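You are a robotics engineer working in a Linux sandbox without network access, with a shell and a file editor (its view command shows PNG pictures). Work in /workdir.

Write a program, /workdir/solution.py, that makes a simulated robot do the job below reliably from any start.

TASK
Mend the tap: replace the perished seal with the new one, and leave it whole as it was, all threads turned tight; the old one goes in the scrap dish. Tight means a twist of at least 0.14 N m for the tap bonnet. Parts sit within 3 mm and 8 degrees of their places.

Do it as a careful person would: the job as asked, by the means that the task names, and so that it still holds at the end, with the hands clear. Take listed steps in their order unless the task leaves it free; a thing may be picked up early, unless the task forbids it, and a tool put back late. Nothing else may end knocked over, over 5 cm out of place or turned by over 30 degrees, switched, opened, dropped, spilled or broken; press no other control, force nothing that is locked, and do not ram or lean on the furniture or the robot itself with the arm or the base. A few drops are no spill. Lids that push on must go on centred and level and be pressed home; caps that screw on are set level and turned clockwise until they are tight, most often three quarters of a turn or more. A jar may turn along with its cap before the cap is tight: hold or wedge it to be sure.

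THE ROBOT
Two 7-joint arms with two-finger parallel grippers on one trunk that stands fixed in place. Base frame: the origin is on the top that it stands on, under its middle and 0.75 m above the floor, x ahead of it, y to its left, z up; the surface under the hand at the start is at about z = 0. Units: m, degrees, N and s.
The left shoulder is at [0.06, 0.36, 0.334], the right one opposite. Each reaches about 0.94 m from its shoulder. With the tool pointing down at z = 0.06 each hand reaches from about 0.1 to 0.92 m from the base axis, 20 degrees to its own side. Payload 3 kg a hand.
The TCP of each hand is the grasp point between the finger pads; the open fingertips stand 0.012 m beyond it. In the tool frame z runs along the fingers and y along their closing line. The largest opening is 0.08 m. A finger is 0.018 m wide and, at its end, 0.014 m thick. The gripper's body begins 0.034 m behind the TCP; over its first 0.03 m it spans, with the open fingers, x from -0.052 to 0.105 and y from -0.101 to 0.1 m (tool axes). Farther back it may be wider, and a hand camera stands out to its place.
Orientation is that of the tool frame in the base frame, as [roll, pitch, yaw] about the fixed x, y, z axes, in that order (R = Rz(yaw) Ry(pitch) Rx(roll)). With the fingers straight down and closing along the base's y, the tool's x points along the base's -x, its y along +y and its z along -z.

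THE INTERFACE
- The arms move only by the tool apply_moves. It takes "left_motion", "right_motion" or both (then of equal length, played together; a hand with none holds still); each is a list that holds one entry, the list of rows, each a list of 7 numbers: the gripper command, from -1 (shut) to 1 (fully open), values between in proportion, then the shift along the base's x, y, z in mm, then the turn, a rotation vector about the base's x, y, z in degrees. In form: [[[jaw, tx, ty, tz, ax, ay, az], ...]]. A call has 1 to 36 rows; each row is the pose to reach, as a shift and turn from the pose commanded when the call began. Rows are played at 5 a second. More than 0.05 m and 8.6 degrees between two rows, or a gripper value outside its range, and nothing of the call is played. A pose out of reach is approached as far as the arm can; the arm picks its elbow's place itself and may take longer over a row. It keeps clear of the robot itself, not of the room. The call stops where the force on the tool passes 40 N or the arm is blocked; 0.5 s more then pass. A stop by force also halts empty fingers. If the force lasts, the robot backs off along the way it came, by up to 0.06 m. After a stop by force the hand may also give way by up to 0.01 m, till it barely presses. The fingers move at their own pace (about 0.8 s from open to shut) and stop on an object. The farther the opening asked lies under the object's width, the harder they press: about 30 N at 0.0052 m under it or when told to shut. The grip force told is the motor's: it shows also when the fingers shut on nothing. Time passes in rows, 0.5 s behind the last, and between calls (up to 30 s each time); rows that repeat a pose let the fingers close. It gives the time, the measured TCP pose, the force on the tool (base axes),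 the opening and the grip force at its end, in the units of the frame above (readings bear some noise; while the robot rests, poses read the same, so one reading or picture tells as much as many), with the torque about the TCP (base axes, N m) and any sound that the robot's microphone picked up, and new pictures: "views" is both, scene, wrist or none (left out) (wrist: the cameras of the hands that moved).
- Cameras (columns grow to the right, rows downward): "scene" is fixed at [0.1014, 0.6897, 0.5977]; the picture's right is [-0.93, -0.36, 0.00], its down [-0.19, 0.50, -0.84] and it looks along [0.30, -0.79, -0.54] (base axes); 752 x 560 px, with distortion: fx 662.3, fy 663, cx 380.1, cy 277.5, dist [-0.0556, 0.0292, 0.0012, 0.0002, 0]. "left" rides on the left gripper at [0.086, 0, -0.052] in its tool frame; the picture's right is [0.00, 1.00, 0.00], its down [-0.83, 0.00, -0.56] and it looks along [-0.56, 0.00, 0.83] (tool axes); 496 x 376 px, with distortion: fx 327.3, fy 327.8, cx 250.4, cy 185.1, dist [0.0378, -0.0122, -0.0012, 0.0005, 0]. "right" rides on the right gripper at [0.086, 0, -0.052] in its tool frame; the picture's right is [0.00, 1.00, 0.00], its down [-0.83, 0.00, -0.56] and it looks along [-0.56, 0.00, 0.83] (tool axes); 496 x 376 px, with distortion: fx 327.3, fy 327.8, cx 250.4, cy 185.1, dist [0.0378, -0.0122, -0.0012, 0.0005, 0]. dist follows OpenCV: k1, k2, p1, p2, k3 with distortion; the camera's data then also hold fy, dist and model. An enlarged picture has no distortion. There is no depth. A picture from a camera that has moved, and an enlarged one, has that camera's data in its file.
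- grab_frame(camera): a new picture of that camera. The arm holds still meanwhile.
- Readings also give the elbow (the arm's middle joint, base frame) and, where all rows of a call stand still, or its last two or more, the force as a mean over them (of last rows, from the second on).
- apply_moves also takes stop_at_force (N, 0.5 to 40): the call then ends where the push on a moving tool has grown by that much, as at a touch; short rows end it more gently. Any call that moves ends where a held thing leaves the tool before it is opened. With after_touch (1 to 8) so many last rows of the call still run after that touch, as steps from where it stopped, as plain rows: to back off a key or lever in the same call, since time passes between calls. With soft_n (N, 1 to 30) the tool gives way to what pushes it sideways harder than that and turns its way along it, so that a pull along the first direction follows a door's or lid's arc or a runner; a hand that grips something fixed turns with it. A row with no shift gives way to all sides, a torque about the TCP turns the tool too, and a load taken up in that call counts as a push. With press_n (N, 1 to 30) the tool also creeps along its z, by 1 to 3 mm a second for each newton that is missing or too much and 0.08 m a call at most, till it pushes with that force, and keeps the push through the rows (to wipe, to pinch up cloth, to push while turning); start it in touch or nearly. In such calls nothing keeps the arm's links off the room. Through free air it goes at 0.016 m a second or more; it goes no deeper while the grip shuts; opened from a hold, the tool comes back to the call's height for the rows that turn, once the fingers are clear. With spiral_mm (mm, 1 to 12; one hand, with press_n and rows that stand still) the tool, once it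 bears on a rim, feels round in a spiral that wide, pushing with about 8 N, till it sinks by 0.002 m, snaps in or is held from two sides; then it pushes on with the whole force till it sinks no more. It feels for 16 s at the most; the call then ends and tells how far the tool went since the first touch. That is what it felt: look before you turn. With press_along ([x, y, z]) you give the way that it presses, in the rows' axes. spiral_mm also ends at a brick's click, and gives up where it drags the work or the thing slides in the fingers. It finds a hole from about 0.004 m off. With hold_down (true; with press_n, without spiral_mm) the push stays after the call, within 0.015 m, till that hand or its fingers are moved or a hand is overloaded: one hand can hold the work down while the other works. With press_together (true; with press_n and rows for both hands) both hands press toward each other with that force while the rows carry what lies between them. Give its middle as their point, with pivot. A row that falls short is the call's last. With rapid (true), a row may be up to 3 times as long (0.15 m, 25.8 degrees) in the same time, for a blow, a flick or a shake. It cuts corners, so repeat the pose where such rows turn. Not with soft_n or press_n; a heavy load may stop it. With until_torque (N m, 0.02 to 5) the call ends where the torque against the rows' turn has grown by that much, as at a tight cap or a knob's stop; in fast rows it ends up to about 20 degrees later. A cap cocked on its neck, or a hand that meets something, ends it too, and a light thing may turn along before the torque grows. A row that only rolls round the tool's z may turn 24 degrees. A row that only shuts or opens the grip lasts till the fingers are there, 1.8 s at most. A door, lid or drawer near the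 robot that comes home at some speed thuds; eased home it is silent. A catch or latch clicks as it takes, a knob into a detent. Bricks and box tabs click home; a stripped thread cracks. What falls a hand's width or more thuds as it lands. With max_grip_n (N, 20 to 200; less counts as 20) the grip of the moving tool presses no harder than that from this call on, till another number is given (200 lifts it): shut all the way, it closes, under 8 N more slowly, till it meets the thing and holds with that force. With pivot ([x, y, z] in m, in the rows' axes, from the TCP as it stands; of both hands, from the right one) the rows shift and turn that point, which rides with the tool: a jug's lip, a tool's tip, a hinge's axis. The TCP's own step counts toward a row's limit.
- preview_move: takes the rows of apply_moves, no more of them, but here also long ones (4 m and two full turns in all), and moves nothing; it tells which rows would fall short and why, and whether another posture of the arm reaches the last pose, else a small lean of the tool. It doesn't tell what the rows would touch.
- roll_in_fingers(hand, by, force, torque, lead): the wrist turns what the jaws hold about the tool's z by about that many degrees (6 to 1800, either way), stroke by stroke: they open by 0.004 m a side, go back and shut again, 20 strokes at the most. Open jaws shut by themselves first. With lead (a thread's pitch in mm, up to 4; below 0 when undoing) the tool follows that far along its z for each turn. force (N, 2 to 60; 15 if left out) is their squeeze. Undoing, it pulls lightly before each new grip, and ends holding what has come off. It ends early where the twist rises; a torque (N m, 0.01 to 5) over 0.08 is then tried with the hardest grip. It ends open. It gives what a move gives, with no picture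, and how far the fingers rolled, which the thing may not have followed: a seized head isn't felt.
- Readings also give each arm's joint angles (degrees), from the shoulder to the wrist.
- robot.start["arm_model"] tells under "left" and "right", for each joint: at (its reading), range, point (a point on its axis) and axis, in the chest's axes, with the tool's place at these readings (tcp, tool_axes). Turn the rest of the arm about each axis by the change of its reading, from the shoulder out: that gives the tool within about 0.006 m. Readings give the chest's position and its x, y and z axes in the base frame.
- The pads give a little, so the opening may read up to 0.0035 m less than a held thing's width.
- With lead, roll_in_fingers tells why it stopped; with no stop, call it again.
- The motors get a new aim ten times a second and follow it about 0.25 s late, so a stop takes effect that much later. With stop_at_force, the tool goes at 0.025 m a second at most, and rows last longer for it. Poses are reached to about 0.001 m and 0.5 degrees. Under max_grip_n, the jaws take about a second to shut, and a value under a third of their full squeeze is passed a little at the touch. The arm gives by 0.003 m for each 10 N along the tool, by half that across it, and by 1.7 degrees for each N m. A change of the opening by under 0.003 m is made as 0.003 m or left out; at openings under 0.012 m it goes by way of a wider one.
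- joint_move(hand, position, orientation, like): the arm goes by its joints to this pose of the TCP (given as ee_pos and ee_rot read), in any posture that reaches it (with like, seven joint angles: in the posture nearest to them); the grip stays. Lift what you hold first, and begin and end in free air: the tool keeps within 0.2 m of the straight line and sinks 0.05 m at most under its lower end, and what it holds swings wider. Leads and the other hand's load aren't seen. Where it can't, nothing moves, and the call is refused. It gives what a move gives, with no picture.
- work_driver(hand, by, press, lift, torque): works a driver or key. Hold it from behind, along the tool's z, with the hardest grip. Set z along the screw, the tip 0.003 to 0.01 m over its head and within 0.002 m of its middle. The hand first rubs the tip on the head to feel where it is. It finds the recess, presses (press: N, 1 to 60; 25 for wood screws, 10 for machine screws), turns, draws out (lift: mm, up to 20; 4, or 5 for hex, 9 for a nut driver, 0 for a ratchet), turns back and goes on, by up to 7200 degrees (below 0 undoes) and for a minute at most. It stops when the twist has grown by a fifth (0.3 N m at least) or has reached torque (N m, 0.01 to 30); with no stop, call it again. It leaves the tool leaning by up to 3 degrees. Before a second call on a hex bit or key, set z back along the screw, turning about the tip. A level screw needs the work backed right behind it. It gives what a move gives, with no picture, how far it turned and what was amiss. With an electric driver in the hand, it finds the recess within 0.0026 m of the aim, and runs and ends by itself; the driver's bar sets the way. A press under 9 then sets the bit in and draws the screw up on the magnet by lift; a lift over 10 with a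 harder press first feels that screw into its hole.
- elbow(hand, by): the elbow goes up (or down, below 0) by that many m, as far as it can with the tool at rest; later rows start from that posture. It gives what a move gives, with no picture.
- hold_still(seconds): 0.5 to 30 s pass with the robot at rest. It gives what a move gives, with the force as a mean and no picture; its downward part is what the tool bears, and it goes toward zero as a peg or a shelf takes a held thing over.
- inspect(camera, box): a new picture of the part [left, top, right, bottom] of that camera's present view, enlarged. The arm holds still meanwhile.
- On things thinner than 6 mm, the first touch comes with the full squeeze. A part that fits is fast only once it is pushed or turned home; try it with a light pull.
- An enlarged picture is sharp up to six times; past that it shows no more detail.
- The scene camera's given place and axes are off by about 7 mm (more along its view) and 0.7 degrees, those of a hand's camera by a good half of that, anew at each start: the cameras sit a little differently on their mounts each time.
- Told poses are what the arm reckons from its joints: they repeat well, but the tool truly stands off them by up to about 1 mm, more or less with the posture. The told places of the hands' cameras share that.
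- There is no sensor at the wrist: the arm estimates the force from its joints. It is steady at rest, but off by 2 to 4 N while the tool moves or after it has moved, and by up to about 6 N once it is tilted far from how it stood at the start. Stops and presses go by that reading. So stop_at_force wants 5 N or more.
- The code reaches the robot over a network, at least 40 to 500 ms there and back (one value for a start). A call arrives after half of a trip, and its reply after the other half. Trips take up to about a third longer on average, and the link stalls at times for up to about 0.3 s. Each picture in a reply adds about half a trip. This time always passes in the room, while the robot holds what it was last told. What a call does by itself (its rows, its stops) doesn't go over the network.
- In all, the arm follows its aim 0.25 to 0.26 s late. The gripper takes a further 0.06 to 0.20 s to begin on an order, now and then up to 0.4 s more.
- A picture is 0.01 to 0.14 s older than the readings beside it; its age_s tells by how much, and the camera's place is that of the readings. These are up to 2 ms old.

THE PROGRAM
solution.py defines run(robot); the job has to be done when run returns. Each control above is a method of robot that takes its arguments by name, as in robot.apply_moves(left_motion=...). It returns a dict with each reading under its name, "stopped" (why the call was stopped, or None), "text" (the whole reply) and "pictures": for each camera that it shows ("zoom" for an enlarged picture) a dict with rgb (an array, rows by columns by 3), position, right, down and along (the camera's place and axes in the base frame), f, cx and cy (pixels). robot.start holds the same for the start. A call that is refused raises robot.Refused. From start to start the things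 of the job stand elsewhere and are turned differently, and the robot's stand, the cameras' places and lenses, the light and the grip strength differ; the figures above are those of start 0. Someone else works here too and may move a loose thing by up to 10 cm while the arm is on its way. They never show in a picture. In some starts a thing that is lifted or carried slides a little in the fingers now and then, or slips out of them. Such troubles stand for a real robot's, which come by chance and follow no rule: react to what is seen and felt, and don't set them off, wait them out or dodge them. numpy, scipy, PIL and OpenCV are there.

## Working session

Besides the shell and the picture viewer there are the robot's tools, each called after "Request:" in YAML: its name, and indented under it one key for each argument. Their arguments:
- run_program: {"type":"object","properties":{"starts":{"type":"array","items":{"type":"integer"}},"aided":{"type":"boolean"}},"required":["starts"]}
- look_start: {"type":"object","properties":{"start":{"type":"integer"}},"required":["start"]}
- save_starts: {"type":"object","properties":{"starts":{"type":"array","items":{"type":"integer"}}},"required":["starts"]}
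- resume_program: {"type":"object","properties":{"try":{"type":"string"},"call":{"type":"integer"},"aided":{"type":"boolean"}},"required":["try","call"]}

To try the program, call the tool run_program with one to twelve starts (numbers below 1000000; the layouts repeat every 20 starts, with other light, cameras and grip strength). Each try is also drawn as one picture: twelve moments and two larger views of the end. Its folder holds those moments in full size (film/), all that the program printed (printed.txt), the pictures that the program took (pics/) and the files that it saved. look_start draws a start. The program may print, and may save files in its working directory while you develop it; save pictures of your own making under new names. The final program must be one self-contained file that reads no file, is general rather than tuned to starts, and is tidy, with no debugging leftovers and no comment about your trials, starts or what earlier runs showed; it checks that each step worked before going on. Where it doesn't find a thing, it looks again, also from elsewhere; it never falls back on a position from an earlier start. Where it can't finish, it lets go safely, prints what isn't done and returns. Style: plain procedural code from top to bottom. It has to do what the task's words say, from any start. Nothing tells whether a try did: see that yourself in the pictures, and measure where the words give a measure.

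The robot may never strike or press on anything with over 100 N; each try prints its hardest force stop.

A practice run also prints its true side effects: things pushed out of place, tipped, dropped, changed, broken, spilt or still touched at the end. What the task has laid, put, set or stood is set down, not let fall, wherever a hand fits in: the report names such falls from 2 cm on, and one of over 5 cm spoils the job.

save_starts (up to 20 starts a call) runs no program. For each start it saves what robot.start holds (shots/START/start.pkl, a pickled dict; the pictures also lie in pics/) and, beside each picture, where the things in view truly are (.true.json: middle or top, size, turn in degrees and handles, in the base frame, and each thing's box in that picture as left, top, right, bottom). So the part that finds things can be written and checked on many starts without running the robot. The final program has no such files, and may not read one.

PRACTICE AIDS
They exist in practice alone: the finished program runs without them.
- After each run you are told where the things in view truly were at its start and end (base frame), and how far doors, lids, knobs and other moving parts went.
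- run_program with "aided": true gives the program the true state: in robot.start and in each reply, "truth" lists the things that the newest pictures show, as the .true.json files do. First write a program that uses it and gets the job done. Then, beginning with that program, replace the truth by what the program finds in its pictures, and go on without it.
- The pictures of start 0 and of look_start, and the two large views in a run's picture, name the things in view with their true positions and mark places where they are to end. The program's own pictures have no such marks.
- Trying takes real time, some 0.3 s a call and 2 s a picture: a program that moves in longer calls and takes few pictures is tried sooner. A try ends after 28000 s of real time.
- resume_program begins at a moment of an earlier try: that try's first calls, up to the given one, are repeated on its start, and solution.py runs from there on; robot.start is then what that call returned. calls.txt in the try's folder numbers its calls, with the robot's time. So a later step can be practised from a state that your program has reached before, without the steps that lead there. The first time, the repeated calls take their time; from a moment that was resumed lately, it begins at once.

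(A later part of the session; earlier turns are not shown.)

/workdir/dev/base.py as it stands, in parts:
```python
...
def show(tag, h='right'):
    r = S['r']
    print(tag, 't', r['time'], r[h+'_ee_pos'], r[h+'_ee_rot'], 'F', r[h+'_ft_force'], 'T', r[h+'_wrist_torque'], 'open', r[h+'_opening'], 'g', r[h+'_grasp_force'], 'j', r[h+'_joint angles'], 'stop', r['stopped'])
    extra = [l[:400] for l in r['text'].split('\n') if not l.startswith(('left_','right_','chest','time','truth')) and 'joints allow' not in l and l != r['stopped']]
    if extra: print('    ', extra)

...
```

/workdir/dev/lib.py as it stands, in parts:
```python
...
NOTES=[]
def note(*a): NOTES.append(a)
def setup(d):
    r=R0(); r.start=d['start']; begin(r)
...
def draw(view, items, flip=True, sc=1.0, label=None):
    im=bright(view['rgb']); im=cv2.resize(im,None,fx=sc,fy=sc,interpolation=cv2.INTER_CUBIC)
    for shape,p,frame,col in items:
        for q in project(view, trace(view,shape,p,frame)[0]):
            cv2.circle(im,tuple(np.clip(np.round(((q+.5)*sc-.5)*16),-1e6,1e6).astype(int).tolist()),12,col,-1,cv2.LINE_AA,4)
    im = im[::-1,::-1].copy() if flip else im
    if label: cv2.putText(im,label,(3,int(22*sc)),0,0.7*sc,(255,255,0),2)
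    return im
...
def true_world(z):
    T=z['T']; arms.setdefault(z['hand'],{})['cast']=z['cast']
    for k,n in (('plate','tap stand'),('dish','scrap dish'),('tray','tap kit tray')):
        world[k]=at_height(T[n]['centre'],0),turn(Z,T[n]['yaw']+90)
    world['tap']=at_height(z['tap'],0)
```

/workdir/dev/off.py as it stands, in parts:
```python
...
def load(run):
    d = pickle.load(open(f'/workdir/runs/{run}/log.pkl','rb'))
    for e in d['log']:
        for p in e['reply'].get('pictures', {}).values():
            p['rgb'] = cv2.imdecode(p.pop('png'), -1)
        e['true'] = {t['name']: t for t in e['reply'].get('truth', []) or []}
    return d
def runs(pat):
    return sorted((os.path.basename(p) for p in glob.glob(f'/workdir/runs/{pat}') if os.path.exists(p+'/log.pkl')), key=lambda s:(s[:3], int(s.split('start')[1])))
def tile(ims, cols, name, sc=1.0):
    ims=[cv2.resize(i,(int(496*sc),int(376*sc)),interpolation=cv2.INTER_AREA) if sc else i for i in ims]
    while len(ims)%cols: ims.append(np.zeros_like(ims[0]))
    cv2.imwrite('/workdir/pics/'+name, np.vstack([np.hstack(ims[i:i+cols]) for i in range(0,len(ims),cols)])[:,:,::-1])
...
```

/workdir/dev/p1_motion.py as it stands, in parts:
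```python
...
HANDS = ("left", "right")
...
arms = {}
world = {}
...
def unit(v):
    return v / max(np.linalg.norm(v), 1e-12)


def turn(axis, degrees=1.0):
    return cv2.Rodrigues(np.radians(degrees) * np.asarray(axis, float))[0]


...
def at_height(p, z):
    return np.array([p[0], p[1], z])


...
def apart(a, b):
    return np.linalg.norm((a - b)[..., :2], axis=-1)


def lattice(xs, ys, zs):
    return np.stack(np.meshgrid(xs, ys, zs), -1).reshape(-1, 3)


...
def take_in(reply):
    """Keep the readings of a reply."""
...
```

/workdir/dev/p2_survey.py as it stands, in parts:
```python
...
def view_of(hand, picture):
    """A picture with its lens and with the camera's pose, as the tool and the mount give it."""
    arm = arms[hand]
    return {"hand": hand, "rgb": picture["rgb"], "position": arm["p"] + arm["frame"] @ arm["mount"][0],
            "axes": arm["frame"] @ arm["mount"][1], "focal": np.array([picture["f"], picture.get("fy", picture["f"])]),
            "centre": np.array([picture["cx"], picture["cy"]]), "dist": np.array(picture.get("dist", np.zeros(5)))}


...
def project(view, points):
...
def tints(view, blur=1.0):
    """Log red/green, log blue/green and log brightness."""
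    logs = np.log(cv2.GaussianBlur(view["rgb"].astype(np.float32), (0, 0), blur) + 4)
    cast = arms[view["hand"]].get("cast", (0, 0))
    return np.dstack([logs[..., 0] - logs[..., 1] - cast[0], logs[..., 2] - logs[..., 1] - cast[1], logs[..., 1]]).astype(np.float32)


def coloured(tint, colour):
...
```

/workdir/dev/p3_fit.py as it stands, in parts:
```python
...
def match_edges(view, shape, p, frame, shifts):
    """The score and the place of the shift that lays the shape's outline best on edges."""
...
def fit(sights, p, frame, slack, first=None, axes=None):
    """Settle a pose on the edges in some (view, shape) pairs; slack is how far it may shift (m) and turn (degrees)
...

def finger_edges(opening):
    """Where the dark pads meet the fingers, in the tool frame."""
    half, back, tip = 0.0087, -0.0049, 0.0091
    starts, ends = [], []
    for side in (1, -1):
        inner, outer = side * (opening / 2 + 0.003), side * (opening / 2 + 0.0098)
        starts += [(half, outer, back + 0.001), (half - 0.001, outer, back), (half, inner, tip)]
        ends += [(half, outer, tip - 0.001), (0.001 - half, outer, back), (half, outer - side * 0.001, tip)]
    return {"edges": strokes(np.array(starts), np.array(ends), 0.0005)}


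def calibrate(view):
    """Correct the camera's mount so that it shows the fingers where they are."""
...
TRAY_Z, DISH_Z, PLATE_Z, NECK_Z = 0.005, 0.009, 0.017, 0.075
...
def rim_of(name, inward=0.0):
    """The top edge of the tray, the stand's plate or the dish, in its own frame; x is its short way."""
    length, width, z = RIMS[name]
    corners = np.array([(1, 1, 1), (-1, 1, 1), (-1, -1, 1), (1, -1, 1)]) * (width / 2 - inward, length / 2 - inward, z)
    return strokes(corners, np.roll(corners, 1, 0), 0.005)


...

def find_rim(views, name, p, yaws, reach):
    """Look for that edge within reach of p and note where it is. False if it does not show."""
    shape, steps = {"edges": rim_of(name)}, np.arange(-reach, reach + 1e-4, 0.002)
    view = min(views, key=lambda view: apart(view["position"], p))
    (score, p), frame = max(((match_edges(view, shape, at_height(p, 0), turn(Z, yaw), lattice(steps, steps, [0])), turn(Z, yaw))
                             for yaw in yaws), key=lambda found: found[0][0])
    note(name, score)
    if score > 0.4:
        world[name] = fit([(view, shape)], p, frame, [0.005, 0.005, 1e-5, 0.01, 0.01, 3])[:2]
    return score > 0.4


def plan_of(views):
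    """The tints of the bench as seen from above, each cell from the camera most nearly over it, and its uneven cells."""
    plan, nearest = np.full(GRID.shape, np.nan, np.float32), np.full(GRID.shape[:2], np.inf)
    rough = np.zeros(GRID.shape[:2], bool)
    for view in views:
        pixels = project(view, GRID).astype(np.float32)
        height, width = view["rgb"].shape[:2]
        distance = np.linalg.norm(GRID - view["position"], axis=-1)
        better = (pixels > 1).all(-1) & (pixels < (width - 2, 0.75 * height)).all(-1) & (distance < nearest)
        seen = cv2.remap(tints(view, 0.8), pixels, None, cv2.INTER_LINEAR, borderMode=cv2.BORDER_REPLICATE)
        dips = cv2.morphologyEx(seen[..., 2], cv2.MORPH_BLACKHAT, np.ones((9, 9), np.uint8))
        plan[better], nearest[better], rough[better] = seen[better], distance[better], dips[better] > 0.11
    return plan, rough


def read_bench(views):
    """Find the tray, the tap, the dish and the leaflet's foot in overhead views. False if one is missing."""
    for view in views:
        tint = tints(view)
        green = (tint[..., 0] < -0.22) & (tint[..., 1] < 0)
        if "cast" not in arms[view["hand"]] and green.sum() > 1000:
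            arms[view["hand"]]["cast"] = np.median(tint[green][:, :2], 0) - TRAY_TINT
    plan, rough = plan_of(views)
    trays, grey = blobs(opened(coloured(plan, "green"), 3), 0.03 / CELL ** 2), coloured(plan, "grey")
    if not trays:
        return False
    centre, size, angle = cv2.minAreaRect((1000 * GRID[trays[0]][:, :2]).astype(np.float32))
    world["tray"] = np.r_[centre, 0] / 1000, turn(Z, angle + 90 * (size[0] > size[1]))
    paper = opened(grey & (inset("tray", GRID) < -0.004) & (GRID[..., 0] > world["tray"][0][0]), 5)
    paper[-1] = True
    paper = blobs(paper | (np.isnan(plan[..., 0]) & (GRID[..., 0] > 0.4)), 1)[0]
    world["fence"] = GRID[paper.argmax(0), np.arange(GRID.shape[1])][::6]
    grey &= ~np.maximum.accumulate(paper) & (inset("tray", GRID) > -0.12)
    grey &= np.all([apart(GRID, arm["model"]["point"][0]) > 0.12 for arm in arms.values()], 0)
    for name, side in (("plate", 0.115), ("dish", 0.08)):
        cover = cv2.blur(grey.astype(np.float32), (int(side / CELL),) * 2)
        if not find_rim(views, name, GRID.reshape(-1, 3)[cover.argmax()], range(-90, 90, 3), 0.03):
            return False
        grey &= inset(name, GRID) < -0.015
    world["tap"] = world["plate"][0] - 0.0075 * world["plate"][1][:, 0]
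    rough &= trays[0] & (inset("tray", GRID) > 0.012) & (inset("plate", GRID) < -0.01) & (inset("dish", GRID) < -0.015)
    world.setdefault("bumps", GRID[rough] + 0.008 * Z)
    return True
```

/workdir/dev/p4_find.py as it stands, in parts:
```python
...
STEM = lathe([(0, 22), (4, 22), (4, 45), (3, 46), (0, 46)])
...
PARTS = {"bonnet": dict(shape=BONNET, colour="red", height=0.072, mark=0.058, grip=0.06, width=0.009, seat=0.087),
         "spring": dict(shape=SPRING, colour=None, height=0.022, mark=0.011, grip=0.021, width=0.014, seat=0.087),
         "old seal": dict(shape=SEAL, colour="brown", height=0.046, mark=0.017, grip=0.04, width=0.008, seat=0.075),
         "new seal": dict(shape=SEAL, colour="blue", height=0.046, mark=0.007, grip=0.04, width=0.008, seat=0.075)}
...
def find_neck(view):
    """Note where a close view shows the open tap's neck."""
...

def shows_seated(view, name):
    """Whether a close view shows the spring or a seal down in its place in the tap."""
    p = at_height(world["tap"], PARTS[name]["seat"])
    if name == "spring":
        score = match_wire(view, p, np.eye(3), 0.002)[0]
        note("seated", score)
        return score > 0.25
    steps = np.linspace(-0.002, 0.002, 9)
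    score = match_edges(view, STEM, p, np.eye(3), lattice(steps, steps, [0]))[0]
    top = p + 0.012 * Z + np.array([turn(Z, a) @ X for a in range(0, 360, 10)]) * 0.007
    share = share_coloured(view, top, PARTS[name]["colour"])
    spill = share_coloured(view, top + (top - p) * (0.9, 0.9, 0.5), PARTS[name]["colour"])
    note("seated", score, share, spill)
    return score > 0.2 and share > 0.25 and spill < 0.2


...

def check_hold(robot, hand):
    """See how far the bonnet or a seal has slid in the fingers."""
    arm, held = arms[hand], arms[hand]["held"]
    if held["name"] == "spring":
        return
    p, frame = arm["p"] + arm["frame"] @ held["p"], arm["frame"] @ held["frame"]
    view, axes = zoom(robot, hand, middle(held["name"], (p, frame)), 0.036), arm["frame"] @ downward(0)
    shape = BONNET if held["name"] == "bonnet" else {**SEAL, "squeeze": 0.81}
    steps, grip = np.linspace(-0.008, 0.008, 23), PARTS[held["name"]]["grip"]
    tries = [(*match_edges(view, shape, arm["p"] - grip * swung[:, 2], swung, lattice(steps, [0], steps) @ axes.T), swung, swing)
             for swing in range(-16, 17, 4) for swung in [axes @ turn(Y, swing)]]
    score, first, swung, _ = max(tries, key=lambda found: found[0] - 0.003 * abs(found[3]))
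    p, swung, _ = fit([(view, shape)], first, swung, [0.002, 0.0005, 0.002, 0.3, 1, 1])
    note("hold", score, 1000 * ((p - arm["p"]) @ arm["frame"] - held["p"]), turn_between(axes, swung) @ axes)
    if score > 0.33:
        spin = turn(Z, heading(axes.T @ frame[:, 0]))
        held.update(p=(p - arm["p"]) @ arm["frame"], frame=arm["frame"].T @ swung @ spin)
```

```bash
cd /workdir && cat dev/lib.py dev/off.py dev/dbg.py dev/t13.py; cat dev/e6.py
```

```text
import sys, glob; sys.path.insert(0,'/workdir/dev')
from off import *
for f in sorted(glob.glob('/workdir/dev/p[1-9]_*.py')):
    exec(compile(open(f).read(), f, 'exec'), globals())
class R0: pass
NOTES=[]
def note(*a): NOTES.append(a)
def setup(d):
    r=R0(); r.start=d['start']; begin(r)
def tool_of(view):
    frame = view['axes'] @ CAM_AXES_T
    return view['position'] - frame @ np.array([0.086,0,-0.052]), frame
def draw(view, items, flip=True, sc=1.0, label=None):
    im=bright(view['rgb']); im=cv2.resize(im,None,fx=sc,fy=sc,interpolation=cv2.INTER_CUBIC)
    for shape,p,frame,col in items:
        for q in project(view, trace(view,shape,p,frame)[0]):
            cv2.circle(im,tuple(np.clip(np.round(((q+.5)*sc-.5)*16),-1e6,1e6).astype(int).tolist()),12,col,-1,cv2.LINE_AA,4)
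    im = im[::-1,::-1].copy() if flip else im
    if label: cv2.putText(im,label,(3,int(22*sc)),0,0.7*sc,(255,255,0),2)
    return im
def pose_of(reply,h):
    return np.array(reply[h+'_ee_pos']), Rotation.from_euler('xyz',reply[h+'_ee_rot'],degrees=True).as_matrix()
NM={'bonnet':'tap bonnet','spring':'tap spring','old seal':'perished seal','new seal':'new seal'}
HT={'bonnet':.072,'spring':.022,'old seal':.046,'new seal':.046}
def zooms(pat, cache={}):
    """All tagged zooms with calibrated views."""
    out=[]
    for r in runs(pat):
        d=load(r); setup(d); e=d['log'][1]; take_in(e['reply'])
        vs=[view_of(h,e['reply']['pictures'][h]) for h in HANDS]; [calibrate(v) for v in vs]; read_bench(vs)
        T={t['name']:t for t in d['start']['truth']}; tap=np.array(T['tap bonnet']['centre']) if 'tap bonnet' in T else None
        for e in d['log']:
            if 'left_ee_pos' in e['reply']: take_in(e['reply'])
            T.update(e['true'])
            if tap is None and 'tap bonnet' in T: tap=np.array(T['tap bonnet']['centre'])
            if 'zoom' in e['reply'].get('pictures',{}):
                h=e['kw']['camera']
                if h=='scene': continue
                out.append(dict(run=r,n=e['n'],tag=e.get('tag',''),view=view_of(h,e['reply']['pictures']['zoom']),T=dict(T),hand=h,p=arms[h]['p'],frame=arms[h]['frame'],opening=arms[h]['opening'],cast=arms[h]['cast'],tap=tap))
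    return out
def tfoot(z,name): return np.array(z['T'][NM[name]]['centre'])-Z*HT[name]/2
def true_world(z):
    T=z['T']; arms.setdefault(z['hand'],{})['cast']=z['cast']
    for k,n in (('plate','tap stand'),('dish','scrap dish'),('tray','tap kit tray')):
        world[k]=at_height(T[n]['centre'],0),turn(Z,T[n]['yaw']+90)
    world['tap']=at_height(z['tap'],0)
import pickle, glob, types, sys, time, os
import numpy as np, cv2
def load(run):
    d = pickle.load(open(f'/workdir/runs/{run}/log.pkl','rb'))
    for e in d['log']:
        for p in e['reply'].get('pictures', {}).values():
            p['rgb'] = cv2.imdecode(p.pop('png'), -1)
        e['true'] = {t['name']: t for t in e['reply'].get('truth', []) or []}
    return d
def runs(pat):
    return sorted((os.path.basename(p) for p in glob.glob(f'/workdir/runs/{pat}') if os.path.exists(p+'/log.pkl')), key=lambda s:(s[:3], int(s.split('start')[1])))
def tile(ims, cols, name, sc=1.0):
    ims=[cv2.resize(i,(int(496*sc),int(376*sc)),interpolation=cv2.INTER_AREA) if sc else i for i in ims]
    while len(ims)%cols: ims.append(np.zeros_like(ims[0]))
    cv2.imwrite('/workdir/pics/'+name, np.vstack([np.hstack(ims[i:i+cols]) for i in range(0,len(ims),cols)])[:,:,::-1])
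def bright(rgb): return (255*(rgb/255.)**0.75).astype(np.uint8)
np.set_printoptions(precision=4, suppress=True, linewidth=200)

# ======== development only
import pickle as _pk, time as _tm
class Spy:
    def __init__(s, robot):
        s.r = robot; s.start = robot.start; s.Refused = robot.Refused; s.log = []; s.n = 0; s.t0=_tm.time()
    def __getattr__(s, name):
        f = getattr(s.r, name)
        def call(**kw):
            import inspect as _in
            r = f(**kw); s.n += 1
            who = '/'.join(fr.function for fr in _in.stack(0)[1:9][::-1] if fr.function not in ('_run_module_as_main','_run_code','job','run','main','<module>','play','_run','<dictcomp>','<listcomp>'))
            s.log.append(dict(n=s.n, name=name, who=who, kw=kw, reply={k:({c:dict(p) for c,p in v.items()} if k=='pictures' else v) for k,v in r.items()}, arms={h:{k:v for k,v in a.items() if k not in('model','views')} for h,a in arms.items()}))
            if r.get('truth'): TRUE.update({t['name']: t for t in r['truth']})
            hs = [h for h in HANDS if h+'_motion' in kw or kw.get('hand')==h]
            if 'time' in r and hs:
                for h in hs:
                    print(f"#{s.n} {r['time']:.0f}s {who} {h[0]}", r[h+'_ee_pos'], r[h+'_ee_rot'], 'F', r[h+'_ft_force'], 'Tz', r[h+'_wrist_torque'][2], 'o', r[h+'_opening'], r[h+'_grasp_force'], 'j', [round(a) for a in r[h+'_joint angles']])
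                extra = [l[:300] for l in r['text'].split('\n') if not l.startswith(('left_','right_','chest','time','truth')) and 'joints allow' not in l]
                if extra: print('   !', extra)
            elif name=='preview_move': print(f"#{s.n} preview", r['text'][:300].replace('\n',' | '))
            return r
        return call
    def save(s):
        for e in s.log:
            for p in e['reply'].get('pictures', {}).values():
                p['png'] = cv2.imencode('.png', p.pop('rgb'))[1]
        _pk.dump(dict(start=s.start, log=s.log), open('log.pkl','wb'))
        print('real s', round(_tm.time()-s.t0), 'cpu', round(_tm.process_time()))
TRUE = {}
_run = run
def run(robot):
    s = Spy(robot)
    TRUE.update({t['name']: t for t in robot.start.get('truth', [])})
    import io, sys, contextlib
    buf = io.StringIO()
    try:
        with contextlib.redirect_stdout(buf):
            _run(s)
    finally:
        open('trace.txt','w').write(buf.getvalue())
        print('\n'.join([l for l in buf.getvalue().split('\n') if l and not l.startswith(('#','   '))][-8:])[-700:])
        s.save()
from lib import *
seen=set(); E=[]
for r in runs('008*')+runs('011*'):
    d=load(r); setup(d)
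    for e in [d['log'][1]]+[e for e in d['log'] if e.get('tag')=='over all']:
        take_in(e['reply']); vs=[view_of(h,e['reply']['pictures'][h]) for h in HANDS]
        if e['n']==2: [calibrate(v) for v in vs]
        t=time.time(); NOTES.clear(); ok=read_bench(vs); T=e['true']
        if not ok: print('FAIL',r,NOTES); continue
        E.append(np.r_[np.ravel([[1000*apart(world[k][0],np.array(T[n]['centre'])),wrap(heading(world[k][1][:,0])-T[n]['yaw']-90,180)] for k,n in (('plate','tap stand'),('dish','scrap dish'),('tray','tap kit tray'))]),NOTES[0][1],NOTES[1][1],len(world['bumps']),T['tap leaflet']['centre'][0]-np.interp(T['tap leaflet']['centre'][1],world['fence'][:,1],world['fence'][:,0]),time.time()-t])
E=np.array(E); print(len(E),np.median(np.abs(E),0).round(2),np.abs(E).max(0).round(2),E.min(0)[6:].round(2),sep='\n')
Zs=zooms('008*'); pickle.dump(Zs,open('/tmp/z008.pkl','wb')); R={}
for z in Zs:
    true_world(z); world['seated']=set(); v=z['view']
    if z['tag'].startswith('held'): continue
    if apart(z['p'],z['tap'])>.02 or z['tag'] in('pick bonnet','done bonnet'):
        world['tap']=at_height(z['p'],0); v['position']=v['position']+Z*(.16-z['p'][2])
        try: find_neck(v)
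        except RuntimeError: pass
        R.setdefault(('neck','absent'),[]).append([NOTES[-1][1]]); continue
    find_neck(v); R.setdefault(('neck','present'),[]).append(np.r_[NOTES[-1][1],(1000*(world['tap']-z['tap'])@z['frame'])[:2]])
    for n in ('spring','old seal','new seal'):
        shows_seated(v,n); T=z['T'].get(NM[n]); there=T is None or (apart(np.array(T['centre']),z['tap'])<.004 and abs(T['centre'][2]-.098)<.003)
        R.setdefault((n,there),[]).append(NOTES[-1][1:])
for k,a in sorted(R.items(),key=str): print(k,len(a),np.min(a,0).round(2),np.median(a,0).round(2),np.max(a,0).round(2))

PARTS = {"bonnet": dict(height=0.072, grip=0.059, width=0.009, radius=0.018, seat=0.087),
         "spring": dict(height=0.022, grip=0.021, width=0.014, radius=0.007, seat=0.087),
         "old seal": dict(height=0.046, grip=0.040, width=0.008, radius=0.010, seat=0.075),
         "new seal": dict(height=0.046, grip=0.040, width=0.008, radius=0.010, seat=0.075)}
NAMES = {"bonnet": "tap bonnet", "spring": "tap spring", "old seal": "perished seal", "new seal": "new seal"}

def lattice(xs, ys, zs):
    return np.stack(np.meshgrid(xs, ys, zs), -1).reshape(-1, 3)

def column(p, radius, low, high):
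    angles, zs = np.meshgrid(np.linspace(0, 2 * np.pi, 12, endpoint=False), np.linspace(low, high, 6))
    return np.column_stack([p[0] + radius * np.cos(angles.ravel()), p[1] + radius * np.sin(angles.ravel()), zs.ravel()])

def obstacles(near):
    tap = world["tap"]
    points = [tap["p"] + lattice([0.045, 0.05], np.linspace(-0.033, 0.033, 7), np.linspace(0.02, 0.093, 6)) @ turn(Z, tap["yaw"]).T,
              column([0.03, 0], 0.05, 0, 0.1), column([0.02, 0], 0.025, 0.1, 0.5)]
    for hand in HANDS:
        points.append(column(arms[hand]["model"]["point"][0], 0.1, 0, 0.4))
    if np.linalg.norm((near - tap["p"])[:2]) > 0.03:
        points.append(column(tap["p"], 0.018, 0.05, 0.125))
    for name, p in world["parts"].items():
        if np.linalg.norm((near - p)[:2]) > 0.01:
            points.append(column(p, PARTS[name]["radius"], p[2], p[2] + PARTS[name]["height"]))
    if "leaflet" in world:
        points += [world["leaflet"] + (0.5 * z, 0, z) for z in np.linspace(0, 0.265, 14)]
    return np.vstack(points)

BOXES = np.array([[[-0.052, -0.101, -0.13], [0.04, 0.101, -0.034]], [[0.03, -0.02, -0.11], [0.108, 0.02, -0.032]],
                  [[-0.06, -0.06, -0.3], [0.06, 0.06, -0.1]], [[-0.01, -0.035, -0.04], [0.01, 0.035, 0.012]]])

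def room(points, p, frame):
    local = ((points - p) @ frame)[:, None]
    gaps = np.maximum(BOXES[:, 0] - local, local - BOXES[:, 1])
    return (np.linalg.norm(np.maximum(gaps, 0), axis=-1) + np.minimum(gaps.max(-1), 0)).min()

def best_frame(hand, p, yaws=None):
    points = obstacles(p)
    m = middle_yaw(hand, p)
    best = (-1e9, None)
    for yaw in (m + np.arange(-120, 121, 15) if yaws is None else yaws):
        frame = downward(yaw)
        margin = posture(hand, p, frame)[1]
        score = min(room(points, p, frame) / 0.03, margin / 20, 1) - 0.001 * abs(wrap(yaw - m - SIDE[hand] * 30))
        if score > best[0]:
            best = (score, frame)
    return best

def free_spot(hand, name):
    space = cv2.distanceTransform(world["flat"].astype(np.uint8), cv2.DIST_L2, 5) * CELL
    cells = GRID[::8, ::8][space[::8, ::8] > PARTS[name]["radius"] + 0.012]
    best = (-1e9, None)
    for p in cells:
        d = np.linalg.norm((p - world["tap"]["p"])[:2])
        apart = min([np.linalg.norm((p - q)[:2]) for n, q in world["parts"].items() if n != name] + [d])
        tcp = p + Z * PARTS[name]["grip"]
        margin = posture(hand, tcp, downward(middle_yaw(hand, tcp)))[1]
        score = min(apart / 0.13, margin / 20, 1) - 0.5 * d
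        if score > best[0]:
            score = min(score, best_frame(hand, tcp)[0] - 0.5 * d)
            if score > best[0]:
                best = (score, p)
    return best[1]

def rest(hand):
    return np.array([0.40, SIDE[hand] * 0.56, 0.36]), downward(SIDE[hand] * 20)

def travel(robot, hand, p, frame, step=0.035):
    other = OTHER[hand]
    if np.linalg.norm(arms[other]["p"] - rest(other)[0]) > 0.02:
        a = arms[other]["aim"]; up = (at_height(a[0], max(a[0][2], 0.33)), a[1])
        play(robot, {other: line(other, a, up) + line(other, up, rest(other))})
    a = arms[hand]["aim"]
    top = max(a[0][2], p[2], 0.2)
    way = [a, (at_height(a[0], top), a[1]), (at_height(p, top), frame), (p, frame)]
    r = play(robot, {hand: sum((line(hand, s, e, step) for s, e in zip(way, way[1:])), [])})
    check(robot, hand, r)

def check(robot, hand, r):
    if r["stopped"] and "left the tool" in r["stopped"]:
        print("SLIPPED at", arms[hand]["p"], r["time"])
        snap(robot, "slip"); robot.hold_still(seconds=3); snap(robot, "slip+3")
        arms[hand]["jaw"] = 1.0
        go(robot, hand, arms[hand]["p"] + [0.03, 0, 0.15], downward(0, 25), views="both"); tell("after")
        raise RuntimeError("slip")
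    if r["stopped"] or r["short"]:
        print("UNEXPECTED", r["stopped"], r["short"])

def tell(tag):
    print("   T", tag, "; ".join(f"{n} {TRUE[k]['centre']} y{TRUE[k]['yaw']} t{TRUE[k]['tilt']}" for n, k in NAMES.items() if k in TRUE))

def snap(robot, tag):
    robot.grab_frame(camera="scene"); tell(tag)

def zoom(robot, hand, P, rad, tag):
    pic = robot.start["pictures"][hand]
    axes = arms[hand]["frame"] @ np.array([[0, 1, 0], [-0.828, 0, -0.561], [-0.561, 0, 0.828]]).T
    x, y, z = (P - arms[hand]["p"] - arms[hand]["frame"] @ [0.086, 0, -0.052]) @ axes
    H, W = pic["rgb"].shape[:2]
    hh = min(H / 2, rad / z * pic["f"]); hw = hh * W / H
    u = np.clip(pic["cx"] + pic["f"] * x / z, hw, W - hw); v = np.clip(pic["cy"] + pic["f"] * y / z, hh, H - hh)
    r = robot.inspect(camera=hand, box=[int(u - hw), int(v - hh), int(u + hw), int(v + hh)])
    robot.log[-1]["tag"] = tag
    if tag.startswith("held"):
        t = TRUE[NAMES[tag[5:]]]
        print("   H", tag, (1000 * (np.array(t["centre"]) - arms[hand]["p"]) @ arms[hand]["frame"]).round(1), "tilt", t["tilt"])
    else:
        tell(tag)

def true_foot(name):
    return np.array(TRUE[NAMES[name]]["centre"]) - Z * PARTS[name]["height"] / 2

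def jaws(robot, hand, width, **options):
    arms[hand]["jaw"] = width / 0.04 - 1
    return play(robot, {hand: [arms[hand]["aim"]] * (4 if options else 1)}, **options)

def pick(robot, hand, name, yaws=None):
    part = PARTS[name]
    arms[hand]["jaw"] = -0.1
    for _ in range(3):
        p = true_foot(name) + Z * part["grip"]
        score, frame = best_frame(hand, p, yaws)
        travel(robot, hand, p + 0.045 * Z, frame)
        zoom(robot, hand, true_foot(name) + Z * part["height"] / 2, 0.04, "pick " + name)
        if np.linalg.norm(true_foot(name) + Z * part["grip"] - p) < 0.003: break
        print("MOVED", name)
    go(robot, hand, true_foot(name) + Z * part["grip"], step=0.012)
    jaws(robot, hand, 0, soft_n=4, max_grip_n=40)
    world["parts"].pop(name, None)

def lift(robot, hand, name):
    r = go(robot, hand, arms[hand]["aim"][0] + 0.06 * Z, step=0.012)
    check(robot, hand, r)
    zoom(robot, hand, arms[hand]["p"] - Z * (PARTS[name]["grip"] - PARTS[name]["height"] / 2), 0.035, "held " + name)

def put(robot, hand, name, foot, yaws=None):
    part = PARTS[name]
    p = foot + Z * part["grip"]
    score, frame = best_frame(hand, p, yaws)
    travel(robot, hand, p + 0.06 * Z, frame, 0.025)
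    zoom(robot, hand, foot + 0.01 * Z, 0.04, "target " + name)
    zoom(robot, hand, arms[hand]["p"] - Z * (PARTS[name]["grip"] - PARTS[name]["height"] / 2), 0.035, "held " + name)
    check(robot, hand, go(robot, hand, p + 0.04 * Z, step=0.01))
    r = go(robot, hand, p - 0.003 * Z, step=0.003, stop_at_force=6)
    print("put", name, (1000 * (arms[hand]["p"] - p)).round(1))
    if r["stopped"] and "left the tool" in r["stopped"]: check(robot, hand, r)

def release(robot, hand, name, foot):
    jaws(robot, hand, 0.034)
    go(robot, hand, arms[hand]["aim"][0] + 0.05 * Z, step=0.015)
    zoom(robot, hand, foot + Z * PARTS[name]["height"] / 2, 0.04, "done " + name)
    if foot[2] < 0.05: world["parts"][name] = foot

def roll(robot, hand, by, rise=0.0, **options):
    p, frame = arms[hand]["aim"]
    n = int(abs(by) / 20.1) + 1
    return play(robot, {hand: [(p + Z * rise * k / n, turn(Z, by * k / n) @ frame) for k in range(1, n + 1)]}, **options)

def job(robot):
    begin(robot)
    go_both(robot, {h: (at_height(arms[h]['p'], max(arms[h]['p'][2], 0.33)), downward(0)) for h in HANDS})
    r = go_both(robot, {h: (np.array([0.36, SIDE[h]*0.17, 0.50]), downward(0, 30)) for h in HANDS}, views='wrist')
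    world.update(read_bench([view_of(h, r["pictures"][h]) for h in HANDS]))
    world["parts"] = {"new seal": true_foot("new seal")}
    tap = true_foot("bonnet"); yaw = TRUE["tap bonnet"]["yaw"]
    main = max(HANDS, key=lambda h: posture(h, tap, downward(middle_yaw(h, tap)))[1])
    m = middle_yaw(main, tap)
    y0 = m - 30 + wrap(yaw - m + 30, 180)
    pick(robot, main, "bonnet", [y0])
    tap = true_foot("bonnet")
    done = 0; stroke = m + 90 - y0
    while True:
        stroke = min(stroke, 1100 - done)
        roll(robot, main, stroke, stroke / 360 * 0.002); done += stroke
        if done >= 1099: break
        jaws(robot, main, 0.036); roll(robot, main, -180); jaws(robot, main, 0, soft_n=4); stroke = 180
    r = go(robot, main, arms[main]["aim"][0] + 0.004 * Z, step=0.001, stop_at_force=6)
    if r["stopped"]: raise RuntimeError("not free")
    lift(robot, main, "bonnet")
    spot = free_spot(main, "bonnet"); put(robot, main, "bonnet", spot); release(robot, main, "bonnet", spot)
    def transfer(name, foot, hand=None):
        if hand is None:
            hand = max(HANDS, key=lambda h: min(best_frame(h, q + Z * PARTS[name]["grip"])[0] for q in (true_foot(name), foot)) + 0.3 * (h == world["last"]))
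        world["last"] = hand
        pick(robot, hand, name); lift(robot, hand, name); put(robot, hand, name, foot); release(robot, hand, name, foot)
    for n in ("spring", "old seal"):
        TRUE.setdefault(NAMES[n], dict(centre=[tap[0], tap[1], 0.098], yaw=0, tilt=0))
    transfer("spring", free_spot(main, "spring"), main)
    transfer("old seal", at_height(world["dish"]["p"], 0.009))
    transfer("new seal", at_height(tap, 0.075))
    transfer("spring", at_height(tap, 0.087))
    yb = TRUE["tap bonnet"]["yaw"]
    pick(robot, main, "bonnet", [yb, yb + 180]); lift(robot, main, "bonnet")
    put(robot, main, "bonnet", at_height(tap, 0.087), [m + 90])
    print("engage at", TRUE["tap bonnet"]["yaw"], "orig", yaw)
    for s in range(9):
        if s < 5:
            roll(robot, main, -180, -0.001, **({"press_n": 6} if s < 2 else {}))
        else:
            for k in range(18):
                roll(robot, main, -10, -0.001 / 18)
                if arms[main]["opening"] > 0.0094: break
            if arms[main]["opening"] > 0.0094: break
        jaws(robot, main, 0.036); roll(robot, main, 180); jaws(robot, main, 0, soft_n=4, max_grip_n=20)
    print("tight after", 180 * s + 10 * k)
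    release(robot, main, "bonnet", tap)
    go(robot, main, at_height(tap, 0.3))

def run(robot):
    try:
        job(robot)
    except RuntimeError as e:
        print("gave up", e)
```

```bash
cd /workdir/dev && export OMP_NUM_THREADS=1 OPENBLAS_NUM_THREADS=1 && python - <<'E'
s=open('lib.py').read()
s=s.replace("T={t['name']:t for t in d['start']['truth']}; tap=","T={t['name']:t for t in d['start']['truth']}; T={**{k:v for k,v in all_true(d).items() if k in ('scrap dish','tap stand','tap kit tray')},**T}; tap=")
s+='''
def all_true(d):
    T={t['name']:t for t in d['start'].get('truth',[])}
    for e in d['log']: T.update(e['true'])
    return T
'''
open('lib.py','w').write(s)
s=open('t13.py').read()
s=s.replace("T=e['true']","T={**all_true(d),**e['true']}")
open('t13.py','w').write(s)
E
timeout 570 python t13.py
```

```text
36
[  4.05   0.22   2.97   0.36   2.38   0.31   0.68   0.67 443.     0.1    2.16]
[ 11.42   0.61   6.41   2.16   5.23   1.     0.75   0.75 791.     0.1    2.95]
[  0.6    0.6  267.     0.09   1.74]
('neck', 'absent') 111 [0.] [0.21] [0.34]
('neck', 'present') 66 [ 0.4  -2.41 -0.9 ] [ 0.47  0.16 -0.15] [0.6  1.71 0.9 ]
('new seal', True) 32 [0.29 0.14 0.  ] [0.43 0.67 0.  ] [0.63 0.78 0.  ]
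('new seal', np.False_) 34 [0.06 0.   0.  ] [0.52 0.   0.  ] [0.62 0.   0.  ]
('old seal', True) 21 [0.49 0.   0.08] [0.56 0.22 0.11] [0.62 0.89 0.11]
('old seal', np.False_) 45 [0.06 0.   0.  ] [0.34 0.   0.  ] [0.63 0.   0.  ]
('spring', True) 28 [0.05] [0.15] [0.2]
('spring', np.False_) 38 [0.03] [0.13] [0.19]
```

```bash
cd /workdir/dev && export OMP_NUM_THREADS=1 OPENBLAS_NUM_THREADS=1 && cat > t14.py <<'E'
from lib import *
Zs=pickle.load(open('/tmp/z008.pkl','rb'))
ims=[]
rs=sorted({z['run'] for z in Zs if z['tag']=='done spring' and apart(z['p'],z['tap'])<.02})[:3]
for r in rs:
  for z in Zs:
    if z['run']!=r or apart(z['p'],z['tap'])>.02 or z['tag'] not in ('pick spring','pick old seal','done new seal','done spring'): continue
    true_world(z); ims.append(draw(z['view'],[],label=z['tag']))
tile(ims,4,'a.png',0.9)
E
python t14.py
```

```text
(no output)
```

View /workdir/pics/a.png

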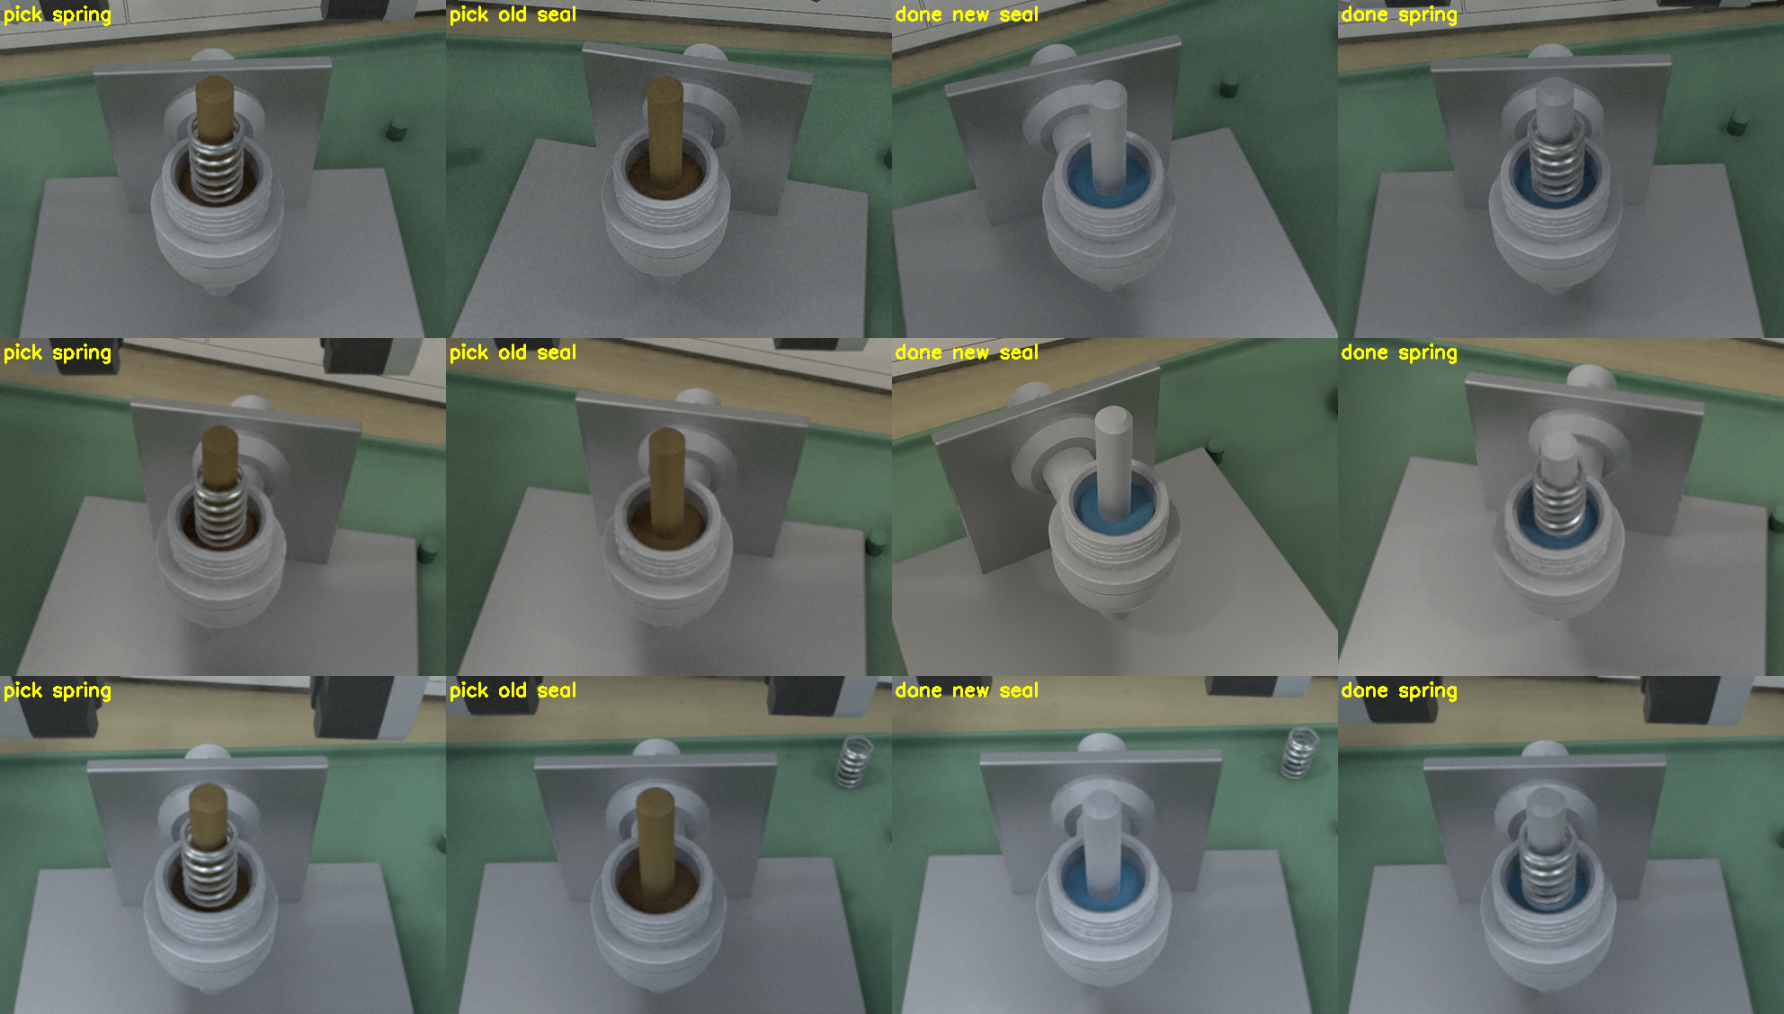

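```bash
cd /workdir/dev && export OMP_NUM_THREADS=1 OPENBLAS_NUM_THREADS=1 && python - <<'E'
s=open('p4_find.py').read()
a=s.index('def shows_seated'); b=s.index('def check_hold')
s=s[:a]+'''def sample(view, points):
    pixels = project(view, points).astype(np.float32)
    return cv2.remap(tints(view), pixels.reshape(1, -1, 2), None, cv2.INTER_LINEAR).reshape(points.shape)


def shows_seated(view, name):
    """Whether a close view shows the spring or a seal down in its place in the tap."""
    p = at_height(world["tap"], PARTS[name]["seat"])
    if name == "spring":
        front = 0.006 * unit(at_height(view["position"] - p, 0))
        light = sample(view, p + np.array([turn(Z, a) @ front + lattice([0], [0], np.linspace(0.008, 0.02, 25)) for a in (-15, 0, 15)]))[..., 2]
        ripple = np.abs(light[:, 3:] - light[:, :-3]).mean()
        note("seated", ripple)
        return ripple > 0.09
    steps = np.linspace(-0.002, 0.002, 9)
    score = match_edges(view, STEM, p, np.eye(3), lattice(steps, steps, [0]))[0]
    inside, outside = (coloured(sample(view, p + ring(radius, height)), PARTS[name]["colour"]).mean()
                       for radius, height in ((0.007, 0.012), (0.0135, 0.018)))
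    note("seated", score, inside, outside)
    return score > 0.2 and inside > 0.08 and outside < 0.2


'''+s[b:]
open('p4_find.py','w').write(s)
s=open('p1_motion.py').read()
s=s.replace('''    return np.stack(np.meshgrid(xs, ys, zs), -1).reshape(-1, 3)
''','''    return np.stack(np.meshgrid(xs, ys, zs), -1).reshape(-1, 3)


def ring(radius, heights, count=24):
    """Points round the z axis at one height or at several."""
    angles, zs = (a.ravel() for a in np.meshgrid(np.arange(count) * 2 * np.pi / count, heights))
    return np.column_stack([radius * np.cos(angles), radius * np.sin(angles), zs])
''')
open('p1_motion.py','w').write(s)
E
cat > t14.py <<'E'
from lib import *
Zs=pickle.load(open('/tmp/z008.pkl','rb')); R={}
for z in Zs:
    true_world(z); world['seated']=set(); v=z['view']
    if z['tag'].startswith('held') or apart(z['p'],z['tap'])>.02 or z['tag'] in('pick bonnet','done bonnet'): continue
    find_neck(v); e=(1000*(world['tap']-z['tap'])@z['frame'])[:2]
    R.setdefault(('neck',z['tag']),[]).append(e)
    if abs(e).max()>1.2: print(z['run'],z['tag'],e.round(1),z['p'][2])
    for n in ('spring','old seal','new seal'):
        shows_seated(v,n); there={'spring':z['tag'] in('pick spring','done spring','target bonnet'),'old seal':z['tag'] in('pick spring','pick old seal'),'new seal':z['tag'] in('done new seal','target spring','done spring','target bonnet')}[n]
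        R.setdefault((n,there),[]).append(NOTES[-1][1:])
for k,a in sorted(R.items(),key=str): print(k,len(a),np.min(a,0).round(2),np.median(a,0).round(2),np.max(a,0).round(2))
E
python t14.py
```

```text
008_start1 pick spring [-2.4 -0.6] 0.1537
008_start7 target new seal [ 1.7 -0.6] 0.1751
008_start7 done new seal [ 1.6 -0.4] 0.1779
008_start7 target spring [ 1.2 -0.4] 0.1684
008_start7 target bonnet [ 1.6 -0.3] 0.2059
008_start18 pick spring [-1.7 -0.6] 0.1533
008_start18 target spring [-1.7 -0.5] 0.1683
008_start18 done spring [-1.9 -0.1] 0.1547
('neck', 'done new seal') 9 [-0.61 -0.47] [ 0.2  -0.01] [1.65 0.29]
('neck', 'done spring') 9 [-1.92 -0.9 ] [ 0.23 -0.13] [0.79 0.65]
('neck', 'pick old seal') 9 [-0.63 -0.84] [ 0.12 -0.09] [0.32 0.9 ]
('neck', 'pick spring') 12 [-2.41 -0.62] [ 0.01 -0.22] [0.91 0.44]
('neck', 'target bonnet') 9 [-0.95 -0.75] [ 0.21 -0.29] [1.56 0.43]
('neck', 'target new seal') 9 [-0.14 -0.57] [ 0.19 -0.04] [1.71 0.28]
('neck', 'target spring') 9 [-1.74 -0.63] [-0.09 -0.18] [1.25 0.56]
('new seal', False) 30 [0.09 0.   0.  ] [0.54 0.   0.  ] [0.62 0.   0.  ]
('new seal', True) 36 [0.06 0.   0.  ] [0.39 0.58 0.  ] [0.63 0.79 0.  ]
('old seal', False) 45 [0.06 0.   0.  ] [0.34 0.   0.  ] [0.63 0.   0.  ]
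('old seal', True) 21 [0.49 0.   0.08] [0.56 0.21 0.08] [0.62 0.92 0.12]
('spring', False) 36 [0.03] [0.05] [0.09]
('spring', True) 30 [0.16] [0.53] [0.97]
```

```bash
cd /workdir/dev && export OMP_NUM_THREADS=1 OPENBLAS_NUM_THREADS=1 && python - <<'E'
s=open('p3_fit.py').read()
s=s.replace('''def finger_edges(opening):''','''def find_level(view, shape, p, yaws, reach, step):
    """The score and the pose of a shape that stands level at p's height, within reach of p."""
    steps = np.arange(-reach, reach + 1e-4, step)
    (score, p), frame = max(((match_edges(view, shape, p, turn(Z, yaw), lattice(steps, steps, [0])), turn(Z, yaw))
                             for yaw in yaws), key=lambda found: found[0][0])
    return score, fit([(view, shape)], p, frame, [0.01, 0.01, 1e-5, 0.01, 0.01, 5 if len(yaws) > 1 else 0.01])[:2]


def finger_edges(opening):''')
a=s.index('def find_rim'); b=s.index('def plan_of')
s=s[:a]+'''def find_rim(views, name, p, yaws):
    """Look for that edge near p and note where it is. False if it does not show."""
    view = min(views, key=lambda view: apart(view["position"], p))
    score, pose = find_level(view, {"edges": rim_of(name)}, at_height(p, 0), yaws, 0.03, 0.002)
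    note(name, score)
    if score > 0.4:
        world[name] = pose
    return score > 0.4


'''+s[b:]
s=s.replace("range(-90, 90, 3), 0.03):","range(-90, 90, 3)):")
open('p3_fit.py','w').write(s)
E
cat > t15.py <<'E'
from lib import *
E=[]
for r in runs('008*')+runs('009*')+runs('010*'):
    d=load(r); setup(d); e=d['log'][1]
    if not e['reply'].get('pictures'): continue
    take_in(e['reply']); vs={h:view_of(h,e['reply']['pictures'][h]) for h in HANDS}; [calibrate(v) for v in vs.values()]; read_bench(list(vs.values()))
    tap=np.array(e['true']['tap bonnet']['centre']); tap[2]=.081; fix={}; far={}
    for h,v in vs.items():
        sc,(p,f)=find_level(v,BONNET,at_height(world['tap'],.081),range(0,180,12),.02,.0015)
        a,b=((q-arms[h]['p'])@arms[h]['frame'] for q in (p,tap))
        fix[h]=np.degrees(np.cross(unit(a),unit(b))); far[h]=(sc,1000*(p-tap)[:2])
    res={h:[] for h in HANDS}
    for e in d['log']:
        if 'left_ee_pos' in e['reply']: take_in(e['reply'])
        if 'zoom' in e['reply'].get('pictures',{}) and e.get('tag','held').split()[0] in('pick','target','done'):
            h=e['kw']['camera']
            if apart(arms[h]['p'],tap)>.02 or e['tag'] in('pick bonnet','done bonnet'): continue
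            row=[]; m=arms[h]['mount']
            for F in (np.eye(3),turn(fix[h])):
                arms[h]['mount']=F@m[0],F@m[1]
                sc,(p,f)=find_level(view_of(h,e['reply']['pictures']['zoom']),NECK,at_height(tap,NECK_Z),[0],.006,.0006)
                row+=list((1000*(p-tap)@arms[h]['frame'])[:2])
            arms[h]['mount']=m; res[h].append(row)
    for h in HANDS:
        if res[h]: print(r,h,round(far[h][0],2),far[h][1].round(1),fix[h].round(2),np.mean(res[h],0).round(2)); E+=res[h]
print(np.std(E,0),np.mean(E,0))
E
python t15.py
```

```text
008_start0 left 0.53 [-0.8 -1.9] [-0.17 -0.09 -0.13] [ 0.06  0.13 -0.06  0.39]
008_start0 right 0.54 [-0.8 -1.5] [-0.18 -0.1  -0.05] [ 0.35 -0.34  0.23 -0.1 ]
008_start1 left 0.51 [-2.5 -2. ] [-0.19 -0.31 -0.18] [ 0.34  0.04 -0.12  0.32]
008_start1 right 0.5 [-0.3 -1. ] [-0.11 -0.03 -0.03] [-0.43 -0.03 -0.47  0.14]
008_start2 left 0.61 [-2.1 -2.7] [-0.24 -0.23 -0.16] [ 0.1  -0.23 -0.21  0.12]
008_start2 right 0.48 [ 0.8 -1.5] [-0.15  0.09 -0.07] [ 0.07 -0.07  0.18  0.13]
008_start3 right 0.58 [-3.8  1.7] [ 0.1  -0.41  0.19] [ 0.9  -0.03  0.44 -0.14]
008_start4 left 0.46 [-2.2 -0.9] [-0.02 -0.23 -0.16] [ 0.47 -0.19  0.14 -0.16]
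008_start6 right 0.48 [-1.6 -1.8] [-0.2  -0.16 -0.01] [ 0.43 -0.28  0.26 -0.05]
008_start7 left 0.53 [-4.2 -2.6] [-0.17 -0.45 -0.28] [ 0.94 -0.58  0.27 -0.33]
008_start7 right 0.52 [-0.1 -0.8] [-0.1  -0.01 -0.03] [ 0.19 -0.18  0.18 -0.06]
008_start8 left 0.54 [-2.  -0.2] [ 0.02 -0.23 -0.09] [ 0.33  0.23 -0.03  0.2 ]
008_start8 right 0.57 [ 0.7 -0.7] [-0.06  0.08 -0.06] [-0.06  0.1   0.04  0.19]
008_start9 left 0.5 [-0.6 -3.9] [-0.34 -0.07 -0.25] [-0.1   0.26 -0.16  0.65]
008_start13 right 0.55 [ 0.4 -2.6] [-0.28  0.05 -0.07] [ 0.02 -0.32  0.08  0.09]
008_start16 right 0.52 [-1.6  3.1] [ 0.19 -0.14  0.21] [-0.08  0.17 -0.36 -0.09]
008_start18 left 0.53 [3.5 0.4] [-0.07  0.31  0.2 ] [-1.3  -0.24 -0.84 -0.14]
010_start0 left 0.52 [-1.4 -1.5] [-0.11 -0.16 -0.14] [0.28 0.17 0.07 0.33]
010_start0 right 0.53 [-0.6 -0.7] [-0.09 -0.07 -0.01] [ 0.62 -0.42  0.53 -0.3 ]
[0.7022 0.297  0.5323 0.2851] [ 0.0597 -0.1028 -0.1112  0.0406]
```

```bash
cd /workdir/dev && export OMP_NUM_THREADS=1 OPENBLAS_NUM_THREADS=1 && cat > t14.py <<'E'
from lib import *
Zs=pickle.load(open('/tmp/z008.pkl','rb')); ims=[]
for z in Zs:
    true_world(z); v=z['view']
    if z['tag'].startswith('held') or apart(z['p'],z['tap'])>.02 or z['tag'] in('pick bonnet','done bonnet'): continue
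    t=at_height(z['tap'],NECK_Z)
    sc,(p,f)=find_level(v,NECK,t,[0],.006,.0006); e=(1000*(p-t)@z['frame'])[:2]
    if abs(e).max()>1.2: ims.append(draw(v,[(NECK,p,f,(255,0,0))],sc=2.4,label=f"{z['run']} {z['tag']} {e.round(1)}")[250:750,350:850]); print(z['run'],z['tag'],e)
tile(ims,4,'a.png',0)
E
python t14.py
```

```text
008_start1 pick spring [-2.4246 -0.1863]
008_start7 target spring [ 1.2485 -0.5865]
008_start7 target bonnet [ 1.7681 -0.7465]
008_start18 pick spring [-1.4524 -0.2165]
008_start18 pick old seal [-1.2434 -0.3845]
008_start18 done new seal [-1.4325  0.0888]
008_start18 target spring [-1.3282 -0.4496]
008_start18 done spring [-1.5103 -0.0619]
008_start18 target bonnet [-1.5677 -0.1422]
```

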